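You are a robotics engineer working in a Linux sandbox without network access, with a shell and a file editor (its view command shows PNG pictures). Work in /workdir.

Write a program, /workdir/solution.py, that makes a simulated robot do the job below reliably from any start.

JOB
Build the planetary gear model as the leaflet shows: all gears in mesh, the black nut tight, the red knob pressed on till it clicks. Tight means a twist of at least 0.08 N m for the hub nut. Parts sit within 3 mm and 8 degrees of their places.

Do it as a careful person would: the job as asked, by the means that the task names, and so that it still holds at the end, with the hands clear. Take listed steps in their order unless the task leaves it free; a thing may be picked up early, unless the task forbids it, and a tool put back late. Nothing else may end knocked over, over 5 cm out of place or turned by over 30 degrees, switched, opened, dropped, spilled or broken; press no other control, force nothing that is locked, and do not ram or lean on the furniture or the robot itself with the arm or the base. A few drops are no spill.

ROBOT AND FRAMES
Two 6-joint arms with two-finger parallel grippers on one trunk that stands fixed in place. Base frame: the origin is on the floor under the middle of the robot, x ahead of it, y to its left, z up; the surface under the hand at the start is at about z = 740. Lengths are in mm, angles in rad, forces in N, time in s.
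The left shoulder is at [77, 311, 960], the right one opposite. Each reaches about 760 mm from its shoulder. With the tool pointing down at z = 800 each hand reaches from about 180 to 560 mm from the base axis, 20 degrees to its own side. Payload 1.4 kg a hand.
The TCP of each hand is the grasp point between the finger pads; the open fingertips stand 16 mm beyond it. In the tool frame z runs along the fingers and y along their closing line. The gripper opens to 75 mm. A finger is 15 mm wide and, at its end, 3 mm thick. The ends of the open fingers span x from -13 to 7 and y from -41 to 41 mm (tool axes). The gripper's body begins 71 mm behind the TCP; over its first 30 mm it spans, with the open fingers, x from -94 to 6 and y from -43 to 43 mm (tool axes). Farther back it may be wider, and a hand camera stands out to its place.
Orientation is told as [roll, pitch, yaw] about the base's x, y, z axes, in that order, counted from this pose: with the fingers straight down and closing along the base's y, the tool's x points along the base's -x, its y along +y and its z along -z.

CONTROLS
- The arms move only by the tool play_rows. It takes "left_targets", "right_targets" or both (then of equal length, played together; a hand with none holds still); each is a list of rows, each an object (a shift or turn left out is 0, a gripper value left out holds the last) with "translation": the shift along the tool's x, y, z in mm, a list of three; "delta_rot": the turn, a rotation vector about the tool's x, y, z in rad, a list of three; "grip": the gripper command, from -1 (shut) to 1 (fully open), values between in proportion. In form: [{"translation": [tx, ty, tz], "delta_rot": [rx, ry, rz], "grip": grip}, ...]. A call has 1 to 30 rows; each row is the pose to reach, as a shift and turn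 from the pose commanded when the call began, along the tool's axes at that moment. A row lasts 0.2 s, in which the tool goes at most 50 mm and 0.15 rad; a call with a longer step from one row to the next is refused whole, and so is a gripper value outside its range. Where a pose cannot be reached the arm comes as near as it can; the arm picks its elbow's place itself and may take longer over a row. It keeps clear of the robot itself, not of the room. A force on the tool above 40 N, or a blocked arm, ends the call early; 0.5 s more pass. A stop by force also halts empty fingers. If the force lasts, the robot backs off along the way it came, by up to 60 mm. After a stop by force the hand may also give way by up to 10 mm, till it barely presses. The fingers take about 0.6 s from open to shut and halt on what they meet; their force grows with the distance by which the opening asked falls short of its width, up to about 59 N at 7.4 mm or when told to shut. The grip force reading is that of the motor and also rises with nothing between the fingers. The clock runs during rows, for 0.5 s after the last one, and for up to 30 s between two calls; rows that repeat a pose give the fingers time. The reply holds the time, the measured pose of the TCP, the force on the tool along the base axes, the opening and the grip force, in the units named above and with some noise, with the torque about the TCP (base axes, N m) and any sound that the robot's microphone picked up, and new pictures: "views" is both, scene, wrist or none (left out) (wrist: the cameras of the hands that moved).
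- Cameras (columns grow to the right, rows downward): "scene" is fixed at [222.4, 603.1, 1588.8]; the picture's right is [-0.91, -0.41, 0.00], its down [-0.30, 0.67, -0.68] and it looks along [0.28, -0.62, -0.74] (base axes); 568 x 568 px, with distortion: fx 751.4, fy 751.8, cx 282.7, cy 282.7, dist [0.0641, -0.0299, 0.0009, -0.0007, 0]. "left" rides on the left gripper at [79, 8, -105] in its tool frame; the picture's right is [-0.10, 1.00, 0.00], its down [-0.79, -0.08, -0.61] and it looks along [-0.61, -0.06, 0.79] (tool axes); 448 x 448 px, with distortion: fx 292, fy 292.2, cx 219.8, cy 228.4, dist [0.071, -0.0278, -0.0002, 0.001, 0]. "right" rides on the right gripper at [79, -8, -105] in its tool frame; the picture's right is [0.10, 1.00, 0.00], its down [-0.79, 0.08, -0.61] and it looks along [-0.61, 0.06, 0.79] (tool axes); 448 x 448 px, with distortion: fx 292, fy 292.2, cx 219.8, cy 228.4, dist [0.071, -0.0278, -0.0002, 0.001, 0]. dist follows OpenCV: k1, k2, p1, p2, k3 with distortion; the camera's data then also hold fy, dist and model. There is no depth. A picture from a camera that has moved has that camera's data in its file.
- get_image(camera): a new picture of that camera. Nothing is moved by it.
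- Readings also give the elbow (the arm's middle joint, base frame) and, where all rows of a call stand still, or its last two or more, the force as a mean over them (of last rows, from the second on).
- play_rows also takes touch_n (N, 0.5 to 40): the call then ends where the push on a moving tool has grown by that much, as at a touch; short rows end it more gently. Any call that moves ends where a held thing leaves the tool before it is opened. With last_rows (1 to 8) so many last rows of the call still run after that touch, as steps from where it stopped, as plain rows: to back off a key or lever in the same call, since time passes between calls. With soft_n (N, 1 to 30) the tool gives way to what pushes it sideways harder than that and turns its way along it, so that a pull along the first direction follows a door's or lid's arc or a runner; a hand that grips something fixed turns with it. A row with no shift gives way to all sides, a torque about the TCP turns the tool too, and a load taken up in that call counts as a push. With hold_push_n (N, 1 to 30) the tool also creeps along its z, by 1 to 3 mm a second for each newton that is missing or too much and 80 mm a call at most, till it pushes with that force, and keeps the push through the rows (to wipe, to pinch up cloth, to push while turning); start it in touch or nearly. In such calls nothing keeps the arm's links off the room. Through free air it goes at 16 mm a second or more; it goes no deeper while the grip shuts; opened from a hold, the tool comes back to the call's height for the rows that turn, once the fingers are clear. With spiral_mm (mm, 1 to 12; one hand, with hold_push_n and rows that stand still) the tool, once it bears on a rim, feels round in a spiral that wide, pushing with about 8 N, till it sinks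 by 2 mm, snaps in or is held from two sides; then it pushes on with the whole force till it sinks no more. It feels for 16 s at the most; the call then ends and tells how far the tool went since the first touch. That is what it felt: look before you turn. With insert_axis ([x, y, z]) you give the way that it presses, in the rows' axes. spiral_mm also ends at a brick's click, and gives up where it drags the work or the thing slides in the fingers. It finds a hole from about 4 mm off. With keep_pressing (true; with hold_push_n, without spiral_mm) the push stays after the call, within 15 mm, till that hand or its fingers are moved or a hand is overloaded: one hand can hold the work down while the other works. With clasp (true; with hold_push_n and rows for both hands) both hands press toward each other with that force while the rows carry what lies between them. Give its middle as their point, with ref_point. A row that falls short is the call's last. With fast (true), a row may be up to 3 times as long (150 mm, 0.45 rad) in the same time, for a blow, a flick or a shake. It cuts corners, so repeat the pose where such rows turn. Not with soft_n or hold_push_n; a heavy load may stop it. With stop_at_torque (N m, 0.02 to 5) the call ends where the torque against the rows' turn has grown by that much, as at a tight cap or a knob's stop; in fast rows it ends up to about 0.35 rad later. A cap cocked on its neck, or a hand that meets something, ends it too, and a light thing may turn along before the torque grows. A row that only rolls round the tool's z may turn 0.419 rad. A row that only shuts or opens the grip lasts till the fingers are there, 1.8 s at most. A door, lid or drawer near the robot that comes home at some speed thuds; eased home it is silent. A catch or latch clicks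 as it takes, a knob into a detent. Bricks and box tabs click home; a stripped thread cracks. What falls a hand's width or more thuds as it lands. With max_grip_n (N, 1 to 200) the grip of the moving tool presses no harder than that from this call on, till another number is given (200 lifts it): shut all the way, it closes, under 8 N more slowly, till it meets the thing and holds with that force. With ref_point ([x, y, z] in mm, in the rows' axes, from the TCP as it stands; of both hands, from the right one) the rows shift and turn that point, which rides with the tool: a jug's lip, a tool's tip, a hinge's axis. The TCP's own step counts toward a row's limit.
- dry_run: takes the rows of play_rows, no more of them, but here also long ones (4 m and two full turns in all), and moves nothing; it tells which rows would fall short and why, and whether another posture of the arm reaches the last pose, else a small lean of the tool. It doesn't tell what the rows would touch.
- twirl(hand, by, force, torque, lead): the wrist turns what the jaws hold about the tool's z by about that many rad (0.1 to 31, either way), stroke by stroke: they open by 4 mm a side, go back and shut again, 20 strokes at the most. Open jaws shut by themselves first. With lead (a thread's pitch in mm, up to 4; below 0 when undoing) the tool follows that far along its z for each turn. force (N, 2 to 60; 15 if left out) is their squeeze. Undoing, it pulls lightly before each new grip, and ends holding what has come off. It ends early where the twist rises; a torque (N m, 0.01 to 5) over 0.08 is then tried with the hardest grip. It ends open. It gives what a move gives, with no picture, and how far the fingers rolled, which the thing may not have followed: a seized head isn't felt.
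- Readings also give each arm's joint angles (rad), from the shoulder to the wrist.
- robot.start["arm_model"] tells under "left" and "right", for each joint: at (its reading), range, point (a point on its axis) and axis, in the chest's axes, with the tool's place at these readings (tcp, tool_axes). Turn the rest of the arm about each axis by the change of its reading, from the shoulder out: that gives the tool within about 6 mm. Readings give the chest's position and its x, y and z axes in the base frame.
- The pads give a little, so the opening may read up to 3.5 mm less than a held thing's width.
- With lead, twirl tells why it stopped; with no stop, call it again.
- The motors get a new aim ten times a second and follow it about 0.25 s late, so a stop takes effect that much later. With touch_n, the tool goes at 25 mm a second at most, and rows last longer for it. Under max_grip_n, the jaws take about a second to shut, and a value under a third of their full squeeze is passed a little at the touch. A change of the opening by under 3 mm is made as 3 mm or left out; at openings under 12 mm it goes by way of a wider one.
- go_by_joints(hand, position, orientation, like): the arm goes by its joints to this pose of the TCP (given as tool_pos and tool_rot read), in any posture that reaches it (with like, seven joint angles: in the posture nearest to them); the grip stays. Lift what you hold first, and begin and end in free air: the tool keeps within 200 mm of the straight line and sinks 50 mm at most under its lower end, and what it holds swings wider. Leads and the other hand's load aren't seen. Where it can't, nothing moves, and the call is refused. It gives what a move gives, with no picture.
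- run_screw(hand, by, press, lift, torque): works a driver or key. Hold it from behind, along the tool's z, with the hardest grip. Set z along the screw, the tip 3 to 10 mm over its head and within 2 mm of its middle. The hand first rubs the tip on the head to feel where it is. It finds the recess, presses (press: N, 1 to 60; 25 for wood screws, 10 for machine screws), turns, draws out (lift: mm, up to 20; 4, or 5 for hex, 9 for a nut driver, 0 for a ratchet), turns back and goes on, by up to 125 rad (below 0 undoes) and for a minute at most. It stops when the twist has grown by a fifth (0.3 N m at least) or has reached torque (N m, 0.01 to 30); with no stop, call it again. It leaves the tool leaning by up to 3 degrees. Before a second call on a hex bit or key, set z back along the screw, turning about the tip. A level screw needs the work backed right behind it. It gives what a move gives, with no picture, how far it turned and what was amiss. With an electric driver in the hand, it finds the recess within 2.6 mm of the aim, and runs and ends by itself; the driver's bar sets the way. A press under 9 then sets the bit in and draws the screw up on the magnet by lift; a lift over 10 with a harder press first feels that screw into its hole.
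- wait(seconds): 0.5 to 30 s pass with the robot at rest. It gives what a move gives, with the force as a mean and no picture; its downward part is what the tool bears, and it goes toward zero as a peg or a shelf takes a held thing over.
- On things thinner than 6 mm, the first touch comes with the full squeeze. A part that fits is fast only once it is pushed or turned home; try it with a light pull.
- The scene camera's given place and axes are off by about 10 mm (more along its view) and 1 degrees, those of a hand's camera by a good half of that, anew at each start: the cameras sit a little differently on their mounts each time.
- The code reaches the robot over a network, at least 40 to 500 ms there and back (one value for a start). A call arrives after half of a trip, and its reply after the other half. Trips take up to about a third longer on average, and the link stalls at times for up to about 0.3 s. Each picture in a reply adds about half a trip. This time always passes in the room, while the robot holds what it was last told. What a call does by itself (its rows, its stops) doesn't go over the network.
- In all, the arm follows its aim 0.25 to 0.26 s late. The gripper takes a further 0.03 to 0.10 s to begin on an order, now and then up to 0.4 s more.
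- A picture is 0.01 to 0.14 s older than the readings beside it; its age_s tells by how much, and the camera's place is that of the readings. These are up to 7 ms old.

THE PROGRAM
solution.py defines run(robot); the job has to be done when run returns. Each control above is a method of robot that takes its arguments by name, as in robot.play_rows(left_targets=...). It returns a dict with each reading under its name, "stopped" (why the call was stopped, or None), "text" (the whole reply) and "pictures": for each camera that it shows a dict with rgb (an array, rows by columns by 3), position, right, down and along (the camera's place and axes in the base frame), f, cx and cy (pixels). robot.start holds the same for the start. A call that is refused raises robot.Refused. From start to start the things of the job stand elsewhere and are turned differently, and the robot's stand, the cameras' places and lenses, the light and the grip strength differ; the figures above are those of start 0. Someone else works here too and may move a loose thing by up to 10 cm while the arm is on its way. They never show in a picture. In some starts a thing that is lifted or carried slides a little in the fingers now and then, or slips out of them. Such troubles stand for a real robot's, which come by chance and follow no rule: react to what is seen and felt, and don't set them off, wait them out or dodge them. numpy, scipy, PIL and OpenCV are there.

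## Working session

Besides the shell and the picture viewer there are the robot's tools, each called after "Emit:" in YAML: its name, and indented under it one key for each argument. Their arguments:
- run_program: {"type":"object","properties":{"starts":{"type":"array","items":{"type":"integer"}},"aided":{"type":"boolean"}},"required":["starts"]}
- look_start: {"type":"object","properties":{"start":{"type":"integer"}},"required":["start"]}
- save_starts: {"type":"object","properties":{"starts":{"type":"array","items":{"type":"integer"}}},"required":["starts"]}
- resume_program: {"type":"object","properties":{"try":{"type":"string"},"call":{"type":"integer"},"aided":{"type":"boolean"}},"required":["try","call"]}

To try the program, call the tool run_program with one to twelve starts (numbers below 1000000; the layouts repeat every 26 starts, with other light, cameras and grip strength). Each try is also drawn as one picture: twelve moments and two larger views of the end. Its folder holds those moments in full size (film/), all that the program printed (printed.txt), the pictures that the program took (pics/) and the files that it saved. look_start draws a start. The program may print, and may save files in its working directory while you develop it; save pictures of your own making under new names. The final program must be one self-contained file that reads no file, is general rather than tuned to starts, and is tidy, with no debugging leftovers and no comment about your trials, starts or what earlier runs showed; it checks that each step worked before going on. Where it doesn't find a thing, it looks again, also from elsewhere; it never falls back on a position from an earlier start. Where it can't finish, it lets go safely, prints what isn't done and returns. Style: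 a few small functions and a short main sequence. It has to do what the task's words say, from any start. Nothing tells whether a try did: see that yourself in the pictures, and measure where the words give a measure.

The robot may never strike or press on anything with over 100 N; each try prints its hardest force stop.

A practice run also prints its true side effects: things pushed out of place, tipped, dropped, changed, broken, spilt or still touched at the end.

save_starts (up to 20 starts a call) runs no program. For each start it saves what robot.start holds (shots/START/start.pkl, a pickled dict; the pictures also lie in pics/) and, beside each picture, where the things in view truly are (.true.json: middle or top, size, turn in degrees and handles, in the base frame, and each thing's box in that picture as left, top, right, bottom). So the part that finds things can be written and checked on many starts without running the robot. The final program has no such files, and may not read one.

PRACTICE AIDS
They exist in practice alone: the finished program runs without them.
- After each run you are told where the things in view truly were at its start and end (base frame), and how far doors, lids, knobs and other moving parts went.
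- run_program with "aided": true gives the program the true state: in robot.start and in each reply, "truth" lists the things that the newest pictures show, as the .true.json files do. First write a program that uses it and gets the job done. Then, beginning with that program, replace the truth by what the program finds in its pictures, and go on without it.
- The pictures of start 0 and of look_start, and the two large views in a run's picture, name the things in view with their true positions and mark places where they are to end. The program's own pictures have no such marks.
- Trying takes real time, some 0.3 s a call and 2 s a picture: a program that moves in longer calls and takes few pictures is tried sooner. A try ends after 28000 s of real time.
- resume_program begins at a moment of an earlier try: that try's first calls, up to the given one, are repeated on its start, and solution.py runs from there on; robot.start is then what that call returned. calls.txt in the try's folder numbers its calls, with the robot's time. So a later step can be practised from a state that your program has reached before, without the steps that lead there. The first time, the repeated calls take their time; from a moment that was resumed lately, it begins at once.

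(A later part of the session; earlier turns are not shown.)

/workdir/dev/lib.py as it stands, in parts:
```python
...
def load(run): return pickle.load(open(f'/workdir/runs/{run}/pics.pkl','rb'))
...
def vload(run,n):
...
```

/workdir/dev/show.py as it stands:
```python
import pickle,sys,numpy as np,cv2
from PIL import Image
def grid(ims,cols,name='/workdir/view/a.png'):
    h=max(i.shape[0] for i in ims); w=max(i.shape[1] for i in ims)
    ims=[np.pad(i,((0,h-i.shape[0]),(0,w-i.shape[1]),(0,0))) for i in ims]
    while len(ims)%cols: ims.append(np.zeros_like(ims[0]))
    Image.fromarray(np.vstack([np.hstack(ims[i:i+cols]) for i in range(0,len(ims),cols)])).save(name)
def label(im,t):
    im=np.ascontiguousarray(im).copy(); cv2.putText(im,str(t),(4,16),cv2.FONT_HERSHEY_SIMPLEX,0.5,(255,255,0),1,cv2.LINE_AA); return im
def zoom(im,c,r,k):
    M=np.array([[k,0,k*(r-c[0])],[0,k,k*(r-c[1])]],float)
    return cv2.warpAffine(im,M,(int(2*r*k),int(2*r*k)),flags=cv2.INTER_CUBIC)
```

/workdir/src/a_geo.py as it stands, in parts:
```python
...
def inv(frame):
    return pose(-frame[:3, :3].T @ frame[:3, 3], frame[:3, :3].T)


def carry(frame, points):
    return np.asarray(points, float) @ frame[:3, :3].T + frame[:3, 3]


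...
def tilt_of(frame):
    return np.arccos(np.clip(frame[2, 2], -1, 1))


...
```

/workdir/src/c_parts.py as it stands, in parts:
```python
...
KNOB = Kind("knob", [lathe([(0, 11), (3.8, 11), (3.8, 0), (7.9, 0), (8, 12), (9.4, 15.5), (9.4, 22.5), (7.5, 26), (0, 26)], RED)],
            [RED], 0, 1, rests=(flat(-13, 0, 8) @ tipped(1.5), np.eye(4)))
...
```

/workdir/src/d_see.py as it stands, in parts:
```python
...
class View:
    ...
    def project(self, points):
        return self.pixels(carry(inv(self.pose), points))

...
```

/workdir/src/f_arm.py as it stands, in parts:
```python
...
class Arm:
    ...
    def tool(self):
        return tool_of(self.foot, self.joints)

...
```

```bash
cd /workdir; cut -c1-220 runs/021_start3/printed.txt | grep -v "  base \|   land\|   sink\|   shut"
```

```text
   0 c444  checkpoint the nut put on
   0 c444  plan nut right final cost 0.34 tilt 0.00 rolls [0.0, 0.1]
 905 c449    notice nut ['0.89'] ['0.56']
 905 c449    noticed 0 nut [ 396.2 -116.6  746.4] [ 1.5  2.8 -1.1] TRUE-me [3.8 9.6 0.6] foot [740.0, 755.0] tilt 0 yaw 124.0
 905 c449  plan nut right final cost 0.03 tilt 0.00 rolls [0.0, 0.1]
 908 c452    notice nut ['0.91'] ['0.58']
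 908 c452    noticed 1 nut [ 396.6 -117.3  746.1] [ 0.3 -0.7 -0.3] TRUE-me [ 3.4 10.3  0.9] foot [740.0, 755.0] tilt 0 yaw 124.0
 922 c459    hold 2 [ 0.6 -0.1 -0.1  0.   0.1  0. ] 0.50
 925 c461    hold 3 [-0.  -0.  -0.  -0.  -0.1 -0.1] 0.43
 929 c463    hold 4 [ 0.2 -0.  -0.5 -0.  -0.3  0.1] 0.33
 929 c463    hold 4 [ 0.5 -0.1 -1.  -0.  -0.4 -0.1] 0.33
 929 c463     press 0.1 [ 0.7  0.7  1.8  0.4 -0.3 -0.1] TRUE-me [0.5 8.5 0.3] foot [799.0, 815.0] tilt 0 yaw 150.0
 936 c465    hold 5 [ 0.1  0.  -0.1 -0.   0.   0.1] 0.34
 936 c465    hold 5 [ 0.2 -0.  -0.2 -0.   0.2 -0. ] 0.34
 936 c465     press 0.25 [ 0.4  0.6  1.   0.2 -0.1 -0.1] TRUE-me [-0.1  9.7 -0.5] foot [799.0, 815.0] tilt 0 yaw 149.0
 943 c469     turned [0.12, 0.11, 0.09, 0.09] TRUE-me [-69.6 161.3  60.9] foot [799.0, 815.0] tilt 0 yaw 149.0
 946 c472    settle 6 nut [ 0.2 -0.1  0.9  0.4  0.3  1.9] 0.50 TRUE-me [ 1.6  8.5 -0.1] foot [799.0, 814.0] tilt 0 yaw 33.0
 946 c472  checkpoint the nut tightened
 957 c476    settle 7 nut [-0.3 -0.2  1.2  0.3 -0.5  0.7] 0.50 TRUE-me [ 0.3  9.  -0.3] foot [799.0, 814.0] tilt 0 yaw 33.0
 973 c484     turned [0.05, 0.11, 0.11, 0.11, 0.13, 0.12] TRUE-me [-0.1  8.7 -0.3] foot [799.0, 814.0] tilt 0 yaw 33.0
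 983 c488    settle 8 nut [-0.3 -0.4 -0.9  0.6 -0.4 -0.8] 0.46 TRUE-me [ 0.1  8.4 -0.3] foot [798.0, 813.0] tilt 0 yaw 173.0
 999 c496     turned [0.07, 0.1, 0.12, 0.08, 0.07, 0.06] TRUE-me [-0.2  7.9 -0.3] foot [798.0, 813.0] tilt 0 yaw 173.0
1009 c500    settle 9 nut [-0.3 -0.1 -0.5  0.5 -0.5 -2.5] 0.44 TRUE-me [-0.1  8.8 -0.8] foot [798.0, 813.0] tilt 0 yaw -42.0
1026 c508     turned [0.09, 0.08, 0.09, 0.12, 0.11, 0.12] TRUE-me [-0.4  8.6 -0.8] foot [798.0, 813.0] tilt 0 yaw -42.0
1035 c512    settle 10 nut [-0.2 -0.2 -0.7  0.5 -0.5  0.3] 0.43 TRUE-me [ 0.8  8.3 -0.8] foot [797.0, 812.0] tilt 0 yaw 104.0
1052 c520     turned [0.08, 0.13, 0.1, 0.09, 0.12, 0.09] TRUE-me [ 0.5  8.  -0.8] foot [797.0, 812.0] tilt 0 yaw 104.0
1061 c524    settle 11 nut [-0.2 -0.2 -0.8  0.3 -0.3  2.6] 0.43 TRUE-me [-0.1  8.6 -0.2] foot [796.0, 811.0] tilt 0 yaw -112.0
1078 c532     turned [0.1, 0.1, 0.11, 0.07, 0.07, 0.12] TRUE-me [-0.4  8.4 -0.2] foot [796.0, 811.0] tilt 0 yaw -112.0
1087 c536    settle 12 nut [-0.3 -0.1 -0.8  0.  -0.4  2. ] 0.44 TRUE-me [ 0.4  8.9 -0.2] foot [795.0, 810.0] tilt 0 yaw 34.0
1104 c544     turned [0.13, 0.1, 0.08, 0.1, 0.12, 0.08] TRUE-me [ 0.   8.7 -0.2] foot [795.0, 810.0] tilt 0 yaw 34.0
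1113 c548    settle 13 nut [-0.2 -0.1 -0.4  0.5 -0.5  1.5] 0.38 TRUE-me [-0.4  8.8 -1.1] foot [795.0, 810.0] tilt 0 yaw 176.0
1130 c556     turned [0.09, 0.12, 0.08, 0.1, 0.09, 0.09] TRUE-me [-0.7  8.7 -1.1] foot [795.0, 810.0] tilt 0 yaw 176.0
1140 c560    settle 14 nut [-0.2 -0.2 -0.9  0.4 -0.5 -3.6] 0.41 TRUE-me [ 0.6  7.9 -1.1] foot [794.0, 809.0] tilt 0 yaw -39.0
1156 c568     turned [0.11, 0.08, 0.08, 0.09, 0.1, 0.1] TRUE-me [ 0.3  7.7 -1.1] foot [794.0, 809.0] tilt 0 yaw -39.0
1166 c572    settle 15 nut [-0.1 -0.2 -0.8  0.1 -0.4 -0.8] 0.40 TRUE-me [ 0.4  9.6 -0.1] foot [793.0, 808.0] tilt 0 yaw 106.0
1183 c580     turned [0.07, 0.15, 0.09, 0.11, 0.1, 0.1] TRUE-me [ 0.2  9.3 -0.1] foot [793.0, 808.0] tilt 0 yaw 106.0
1192 c584    settle 16 nut [-0.2 -0.2 -0.8  0.1 -0.5 -1.4] 0.40 TRUE-me [ 0.1  9.9 -0.6] foot [792.0, 807.0] tilt 0 yaw -110.0
1209 c596     tight [0.1, 0.1, 0.09, 0.09, 0.11, 0.07, 0.11, 0.11, 0.09, 0.14, 0.19, 0.57] 0.1
1215 c599    settle 17 nut [-0.3 -0.2 -0.4  0.3 -0.6  0.7] 0.40 TRUE-me [-0.1  9.2 -1.2] foot [792.0, 807.0] tilt 0 yaw 135.0
1218 c600  checkpoint the knob put on
1230 c604    settle 18 crank [-0.2  0.5 -0.3  1.9  1.4 -3.8] 0.50 TRUE-me [ 1.8  9.2 -0.7] foot [778.0, 802.0] tilt 3 yaw -68.0
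1230 c604  plan knob right [ 410.  -300.   741.5] cost 3.67 tilt 0.68 rolls [0.9, -0.0]
1242 c608    notice knob ['0.83', '0.72'] ['0.64', '0.41']
1242 c608    noticed 19 knob [ 363.8 -231.1  749.4] [-1.  -0.5  0.5] TRUE-me [ 6.2 11.1 -0.4] foot [740.0, 758.0] tilt 90 yaw -80.0
1242 c608  plan knob right [ 410.  -300.   741.5] cost 3.31 tilt 0.71 rolls [0.9, -0.0]
1246 c611    notice knob ['0.83', '0.74'] ['0.64', '0.34']
1246 c611    noticed 20 knob [ 363.4 -230.6  749.9] [-0.3  0.5  0.5] TRUE-me [ 6.6 10.6 -0.9] foot [740.0, 758.0] tilt 90 yaw -80.0
1270 c621    hold 21 [ 0.4 -0.1  0.2 -0.   0.5  0.8] 0.64
1273 c622     put [-4.5 -0.7  0.3 -0.   0.  -0. ]
1276 c624  checkpoint the knob put on
1287 c629    settle 22 crank [-0.2  0.5 -0.4  2.   1.5 -0.1] 0.51 TRUE-me [ 1.1 10.1 -0.3] foot [778.0, 802.0] tilt 3 yaw -68.0
1287 c629  plan knob right final cost 0.47 tilt 0.00 rolls [-0.0, 0.1]
1295 c633    notice knob ['0.83', '0.75'] ['0.66', '0.49']
1295 c633    noticed 23 knob [ 438.5 -304.5  748.5] [24.1 -5.1 -4.5] TRUE-me [ 6.5 11.5  0.5] foot [736.0, 762.0] tilt 90 yaw -86.0
1295 c633  plan knob right [ 396.5 -191.3  748. ] cost 4.88 tilt 0.06 rolls [0.1, 1.6]
1299 c636    notice knob ['0.84', '0.80'] ['0.65', '0.42']
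1299 c636    noticed 24 knob [ 436.4 -304.7  749.4] [-2.1 -0.2  0.9] TRUE-me [ 8.6 11.7 -0.4] foot [736.0, 762.0] tilt 90 yaw -86.0
1317 c644    hold 25 [-0.8 -0.2  0.2 -0.   0.1 -0.4] 0.62
1320 c645     put [ 2.2  0.7 -0.4  0.  -0.  -0. ]
1324 c647  checkpoint the knob put on
1336 c652    settle 26 crank [-0.3  0.5 -0.3  2.1  1.3  0.1] 0.50 TRUE-me [ 1.7  9.7 -0.8] foot [778.0, 802.0] tilt 3 yaw -68.0
1336 c652  plan knob right [ 410.  -300.   741.5] cost 3.97 tilt 0.60 rolls [1.3, -0.0]
1350 c656    notice knob ['0.85', '0.72'] ['0.65', '0.40']
1350 c656    noticed 27 knob [ 386.4 -179.2  749.4] [-3.6  0.8  0.5] TRUE-me [ 5.6 10.2 -0.4] foot [736.0, 762.0] tilt 90 yaw 31.0
1350 c656  plan knob right [ 410.  -300.   741.5] cost 3.49 tilt 0.60 rolls [1.3, -0.0]
1353 c659    notice knob ['0.86', '0.74'] ['0.61', '0.33']
1353 c659    noticed 28 knob [ 386.1 -179.   750.1] [-0.3  0.2  0.7] TRUE-me [ 5.9 10.  -1.1] foot [736.0, 762.0] tilt 90 yaw 31.0
1372 c667    hold 29 [-0.2 -0.3 -0.2 -0.  -0.1  0.4] 0.61
1375 c668     put [-1.9  0.2 -0.2 -0.   0.   0. ]
1379 c670  checkpoint the knob put on
1390 c675    settle 30 crank [-0.2  0.5 -0.3  1.9  1.1 -0.2] 0.50 TRUE-me [ 1.6  9.6 -0.8] foot [778.0, 802.0] tilt 3 yaw -68.0
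1390 c675  plan knob right final cost 0.45 tilt 0.00 rolls [-0.0, 0.1]
1398 c679    notice knob ['0.79', '0.72'] ['0.68', '0.44']
1398 c679    noticed 31 knob [ 440.6 -299.3  749. ] [28.7  0.9 -4. ] TRUE-me [ 6.4 11.3  0. ] foot [740.0, 758.0] tilt 90 yaw 173.0
1398 c679  plan knob right [ 396.5 -191.3  748. ] cost 4.90 tilt 0.06 rolls [-0.1, 1.6]
1402 c682    notice knob ['0.84', '0.86'] ['0.40', '0.67']
1402 c682    noticed 32 knob [ 437.9 -298.8  749.6] [-2.7  0.5  0.7] TRUE-me [ 9.1 10.8 -0.6] foot [740.0, 758.0] tilt 90 yaw 173.0
1420 c690    hold 33 [-1.2 -0.2  0.2  0.  -0.  -0.2] 0.64
1424 c691     put [ 0.9  0.7 -0.4  0.  -0.   0. ]
1427 c693  checkpoint the knob put on
1440 c698    settle 34 crank [-0.2  0.5 -0.3  2.   0.7  0.1] 0.51 TRUE-me [ 1.5 10.3 -0.4] foot [778.0, 802.0] tilt 3 yaw -68.0
1440 c698  plan knob right [ 410.  -300.   741.5] cost 3.97 tilt 0.60 rolls [1.3, -0.0]
1453 c702    notice knob ['0.83', '0.70'] ['0.63', '0.36']
1453 c702    noticed 35 knob [ 387.9 -179.   749.8] [-2.1  1.1  0.8] TRUE-me [ 5.1 11.  -0.8] foot [740.0, 758.0] tilt 90 yaw -59.0
1453 c702  plan knob right [ 410.  -220.   741.5] cost 3.75 tilt 0.47 rolls [1.4, -0.8]
1456 c705    notice knob ['0.88', '0.74'] ['0.70', '0.37']
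1456 c705    noticed 36 knob [ 389.  -178.5  749.8] [1.1 0.5 0. ] TRUE-me [ 4.  10.5 -0.8] foot [740.0, 758.0] tilt 90 yaw -59.0
1472 c711    hold 37 [-0.3 -0.3  0.2 -0.   0.5  0.2] 0.70
1476 c712     put [ 1.5  1.3  0.4  0.   0.  -0. ]
1479 c714  checkpoint the knob put on
1489 c719    settle 38 crank [-0.2  0.5 -0.3  1.9  1.1 -0.2] 0.52 TRUE-me [ 1.3  9.8 -0.5] foot [778.0, 802.0] tilt 3 yaw -68.0
1489 c719  plan knob right final cost 0.47 tilt 0.00 rolls [-0.2, 0.1]
1498 c723    notice knob ['0.65', '0.80'] ['0.56', '0.32']
1498 c723    noticed 39 knob [ 407.1 -217.9  752.9] [-1.4  3.4 -0.1] TRUE-me [4.9 9.9 0.1] foot [740.0, 766.0] tilt 0 yaw 151.0
1498 c723  plan knob right final cost 0.22 tilt 0.00 rolls [0.0, 0.1]
1501 c726    notice knob ['0.70', '0.81'] ['0.58', '0.35']
1501 c726    noticed 40 knob [ 406.3 -218.7  752.4] [-0.8 -0.7 -0.5] TRUE-me [ 5.7 10.7  0.6] foot [740.0, 766.0] tilt 0 yaw 151.0
1515 c733    hold 41 [ 0.6 -0.2 -0.2 -0.1  0.3  0.1] 0.54
1515 c733    settle 41 crank [-0.1  0.1 -0.1  1.8  1.3 -0.1] 0.52 TRUE-me [ 2.3 10.1 -0.6] foot [778.0, 802.0] tilt 3 yaw -68.0
1518 c735    hold 42 [ 0.2 -0.  -0.4  0.  -0.3 -0.1] 0.53
1518 c735    settle 42 crank [-0.2  0.  -0.   1.6  1.  -0.1] 0.48 TRUE-me [ 1.2  9.2 -0.7] foot [778.0, 802.0] tilt 3 yaw -68.0
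1523 c737    hold 43 [ 0.  -0.  -0.2 -0.1 -0.3 -0.1] 0.53
1523 c737    settle 43 crank [-0.3  0.  -0.   0.7  0.6  0.3] 0.45 TRUE-me [ 1.5  9.2 -0.6] foot [778.0, 802.0] tilt 3 yaw -67.0
1523 c737     press 0.1 [ 0.4  0.1  0.9  1.1 -0.   0. ] TRUE-me [ 1.7 10.1 -1. ] foot [790.0, 817.0] tilt 2 yaw -173.0
1529 c739    hold 44 [ 0.2 -0.  -0.2 -0.1 -0.1  0.1] 0.53
1529 c739    settle 44 crank [-0.3 -0.1 -0.2  0.9  0.4  0. ] 0.46 TRUE-me [ 1.3 10.1 -1.1] foot [777.0, 802.0] tilt 4 yaw -67.0
1529 c739     press 0.25 [ 0.5 -0.6 -0.1 -0.1  0.1 -0.4] TRUE-me [ 2.4 10.6 -1.5] foot [789.0, 815.0] tilt 1 yaw -173.0
1536 c741    hold 45 [-0.1 -0.   0.1 -0.  -0.  -0. ] 0.53
1536 c741    settle 45 crank [-0.3 -0.1 -0.2  1.   0.7  0.1] 0.46 TRUE-me [ 1.3 10.1 -0.7] foot [777.0, 802.0] tilt 4 yaw -67.0
1536 c741     press 0.45 [ 0.5 -0.6  0.1  0.2 -0.3 -0.1] TRUE-me [ 2.5 10.6 -1.3] foot [789.0, 815.0] tilt 1 yaw -173.0
1542 c742     robot: ['heard: snap']
1542 c743    hold 46 [ 0.   0.1 -0.2  0.1 -0.5  0.1] 0.51
1542 c743    settle 46 crank [-0.3 -0.1 -0.2  0.5  0.4  0.3] 0.43 TRUE-me [ 1.8  9.4 -1.6] foot [779.0, 802.0] tilt 2 yaw -67.0
1542 c743     press 0.7 [ 0.  -0.2 -0.3  1.2  0.1 -0.3] TRUE-me [ 2.3 10.5 -1.1] foot [789.0, 816.0] tilt 2 yaw -173.0
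1549 c745    hold 47 [-0.5  0.   0.2 -0.2 -2.7 -0.1] 0.50
1549 c745    settle 47 crank [-0.2 -0.1 -0.2  1.2 -0.8 -1.2] 0.40 TRUE-me [ 1.6 10.7 -0.8] foot [778.0, 803.0] tilt 4 yaw -68.0
1549 c745     press 1 [ 0.1 -0.3 -1.4  1.8  0.3  1.1] TRUE-me [ 1.7 10.3 -0. ] foot [788.0, 815.0] tilt 4 yaw -174.0
1556 c747    hold 48 [-0.5  0.1 -0.2 -0.2 -1.4 -0.4] 0.55
1556 c747    settle 48 crank [-0.2 -0.1 -0.1  1.1 -0.8 -2.7] 0.39 TRUE-me [ 1.6  9.9 -0.9] foot [778.0, 803.0] tilt 4 yaw -71.0
1556 c747     press 1 [ 0.6  0.3 -2.5  2.   0.1  3.1] TRUE-me [ 1.6 10.5  1. ] foot [788.0, 815.0] tilt 4 yaw -179.0
1562 c749    hold 49 [-0.3  0.  -0.1 -0.2 -1.5 -0.3] 0.52
1562 c749    settle 49 crank [-0.2 -0.  -0.1  1.1 -1.  -1.4] 0.37 TRUE-me [ 1.3 10.2 -1.4] foot [777.0, 803.0] tilt 4 yaw -72.0
1562 c749     press None [ 0.7  0.5 -3.2  1.9  0.   1.9] TRUE-me [0.9 9.8 0.2] foot [788.0, 815.0] tilt 4 yaw 176.0
1566 c752    settle 50 knob [ 0.5 -0.5  7.   0.9  1.6  2.6] 0.15 TRUE-me [ 6.9 12.  -9.1] foot [788.0, 816.0] tilt 3 yaw -180.0
1570 c754  MISHAP Mishap("the knob isn't seated") 
1570 c754  checkpoint the knob put on
1572 c757    notice knob ['0.43', '0.39'] ['0.74', '0.28']
1572 c757    noticed 51 knob [360.6   3.1 748.9] [ 21.4  18.4 -55.2] TRUE-me [-13.6  -7.1  53.1] foot [788.0, 816.0] tilt 3 yaw -180.0
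1582 c761    settle 52 crank [-0.3  0.4 -0.2 -0.7  1.3  4.5] 0.32 TRUE-me [ 1.8 10.1 -1.7] foot [778.0, 802.0] tilt 3 yaw -68.0
1582 c761  drag knob right cost inf tilt 0.60
1582 c761  MISHAP Mishap('the knob is out of reach') 
1582 c761  checkpoint the knob put on
1586 c764    settle 53 crank [-0.3  0.3 -0.2 -0.5  0.8  0.1] 0.31 TRUE-me [ 1.4  9.5 -1.7] foot [778.0, 802.0] tilt 3 yaw -68.0
1586 c764  drag knob right cost inf tilt 0.60
1586 c764  MISHAP Mishap('the knob is out of reach') 
1586 c764  checkpoint the knob put on
1591 c767    settle 54 crank [-0.3  0.3 -0.2 -0.6  0.6 -0. ] 0.30 TRUE-me [ 1.4  9.5 -1.8] foot [778.0, 802.0] tilt 3 yaw -68.0
1591 c767  drag knob right cost inf tilt 0.60
1591 c767  MISHAP Mishap('the knob is out of reach') 
1591 c767  checkpoint the knob put on
1595 c770    settle 55 crank [-0.3  0.4 -0.2 -0.6  0.7 -0. ] 0.31 TRUE-me [ 1.4  9.4 -1.9] foot [778.0, 802.0] tilt 3 yaw -68.0
1595 c770  drag knob right cost inf tilt 0.60
1595 c770  MISHAP Mishap('the knob is out of reach') 
Traceback (most recent call last):
  File "solution.py", line 1550, in run
    persist(bench, *job)
    ~~~~~~~^^^^^^^^^^^^^
  File "solution.py", line 1524, in persist
    raise Mishap(trouble)
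<run_path>.Mishap: the knob is out of reach
```

```bash
cd /workdir/dev && cat > mk.py <<'E'
from lib import *
R='021_start3'
ims=[]
for n in (20,21,23,28,29,31,36,37,39,41,49,50):
    v=vload(R,n)
    k=[p for p in v.parts if p.kind is KNOB][0]
    f=v.load.frame if v.load else k.frame
    px=v.project(carry(f,KNOB.middle))
    t=[t for t in v.d['truth'] if 'knob' in t['name']]
    print(n, 'me tilt %.0f'%np.degrees(tilt_of(f)), 'axis', f[:3,2], 'tool z', v.tool[:3,2], 'in tool', v.load and (inv(v.tool)@f)[:3,2:].T.round(2).tolist(), t and (t[0]['tilt'],t[0]['foot_top_z'],t[0]['centre']), carry(f,KNOB.middle))
    im=v.rgb.copy()
    ims.append(label(zoom(im,px,70,2.4),n))
grid(ims,4)
E
python mk.py; grep -A12 "plan knob right \[" ../runs/021_start3/printed.txt | grep "land\|sink\|shut\|put" | cut -c1-150
```

```text
20 me tilt 88 axis [-0.15  0.99  0.04] tool z [ 0.08 -0.64 -0.76] in tool None (90, [740.0, 758.0], [370.0, -220.0, 749.0]) [ 363.77 -231.12  749.37]
21 me tilt 13 axis [0.22 0.   0.98] tool z [ 0.56 -0.   -0.83] in tool [[-0.73, -0.01, -0.69], [10.45, 0.12, 26.05]] (14, [768.0, 798.0], [416.0, -289.0, 783.0]) [ 407.35 -299.7   784.19]
23 me tilt 0 axis [0. 0. 1.] tool z [-0.01 -0.01 -1.  ] in tool None (90, [736.0, 762.0], [445.0, -293.0, 749.0]) [ 414.48 -299.35  753.  ]
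28 me tilt 86 axis [-0.5   0.86  0.07] tool z [ 0.28 -0.48 -0.83] in tool None (90, [736.0, 762.0], [392.0, -169.0, 749.0]) [ 386.41 -179.22  749.41]
29 me tilt 13 axis [0.22 0.   0.98] tool z [ 0.63  0.   -0.78] in tool [[-0.78, 0.0, -0.62], [12.91, -0.07, 21.31]] (17, [766.0, 798.0], [417.0, -289.0, 782.0]) [ 407.65 -300.46  783.06]
31 me tilt 0 axis [0. 0. 1.] tool z [-0.01 -0.   -1.  ] in tool None (90, [740.0, 758.0], [447.0, -288.0, 749.0]) [ 411.91 -300.22  753.  ]
36 me tilt 87 axis [-0.49  0.87  0.05] tool z [ 0.24 -0.39 -0.89] in tool None (90, [740.0, 758.0], [393.0, -168.0, 749.0]) [ 387.88 -178.97  749.76]
37 me tilt 12 axis [ 0.18 -0.1   0.98] tool z [ 0.65 -0.37 -0.67] in tool [[-0.87, 0.0, -0.49], [15.58, -0.07, 18.17]] (15, [772.0, 802.0], [416.0, -210.0, 787.0]) [ 409.01 -220.7   787.43]
39 me tilt 0 axis [0. 0. 1.] tool z [ 0.    0.01 -1.  ] in tool None (0, [740.0, 766.0], [412.0, -208.0, 753.0]) [ 408.53 -221.3   753.  ]
41 me tilt 2 axis [ 0.01 -0.03  1.  ] tool z [-0.02  0.03 -1.  ] in tool [[0.01, -0.0, -1.0], [-1.58, 0.05, 28.17]] (2, [831.0, 858.0], [343.0, -3.0, 845.0]) [340.92 -12.63 845.13]
49 me tilt 2 axis [-0.   -0.03  1.  ] tool z [-0.05 -0.05 -1.  ] in tool [[0.09, -0.01, -1.0], [-3.22, 0.13, 27.11]] (4, [788.0, 815.0], [342.0, -6.0, 801.0]) [340.76 -16.12 800.78]
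50 me tilt 3 axis [-0.02 -0.05  1.  ] tool z [-0.05 -0.07 -1.  ] in tool None (3, [788.0, 816.0], [347.0, -4.0, 802.0]) [341.06 -15.76 800.82]
1249 c612     land [-0.2  0.3  1.3] [-0.6 -0.1  0.6] [-5.4  0.3 -2.8 -1.6 10.5 -0.2] [ 2.2 -0.1  1.1  0.6 -4.2  0.1]
1252 c613     sink [ 0.   0.9 -4. ] [ 0.3 -0.1  0.2]
1255 c614     sink [ 0.5  0.7 -4.2] [ 0.3 -0.4  0. ]
1258 c615     sink [ 0.2  0.2 -4.1] [ 0.4 -0.3 -0.1]
1259 c616     shut 17.7 18.8
1273 c622     put [-4.5 -0.7  0.3 -0.   0.  -0. ]
1276 c624  checkpoint the knob put on
1302 c637     land [0.1 0.2 0.5] [-0.1 -0.   0.1] [-1.3  0.9  0.8 -1.3  1.2 -1. ] [ 3.7  0.5 -6.6  1.4  0.4  3.2]
1305 c638     sink [-0.3  1.1 -0.1] [-0.1  0.1 -0.1]
1306 c639     shut 17.7 18.8
1320 c645     put [ 2.2  0.7 -0.4  0.  -0.  -0. ]
1324 c647  checkpoint the knob put on
1356 c660     land [1.3 0.2 2.3] [-0.2 -0.2 -0.2] [ 0.8  1.2  7.6 -9.6  4.5  3.6] [ 3.4 -0.  -9.7  5.2 -1.4  1.7]
1359 c661     sink [ 0.7  1.6 -1.1] [ 0.2 -0.2  0.3]
1360 c662     shut 17.7 18.8
1375 c668     put [-1.9  0.2 -0.2 -0.   0.   0. ]
1379 c670  checkpoint the knob put on
1405 c683     land [-0.5  0.9 -1. ] [0.  0.2 0.1] [-1.8 -4.2  2.1 -2.3 -0.8  0.1] [  4.1   1.7 -10.5   6.1  -1.1   1.7]
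1408 c684     sink [-0.3  0.6 -1.5] [-0.1  0.1  0.4]
1409 c685     shut 17.3 18.8
1424 c691     put [ 0.9  0.7 -0.4  0.  -0.   0. ]
1427 c693  checkpoint the knob put on
1460 c706     land [ 0.6 -0.2  1.6] [-0.2 -0.3 -0.1] [-0.6  2.2  1.4 -3.1  5.4  2.6] [  4.4   0.8 -11.1   7.4  -3.2   0.7]
1463 c707     sink [-0.4  0.   0.4] [-0.2 -0.2  0.3]
1464 c708     shut 17.7 18.8
1476 c712     put [ 1.5  1.3  0.4  0.   0.  -0. ]
1479 c714  checkpoint the knob put on
```

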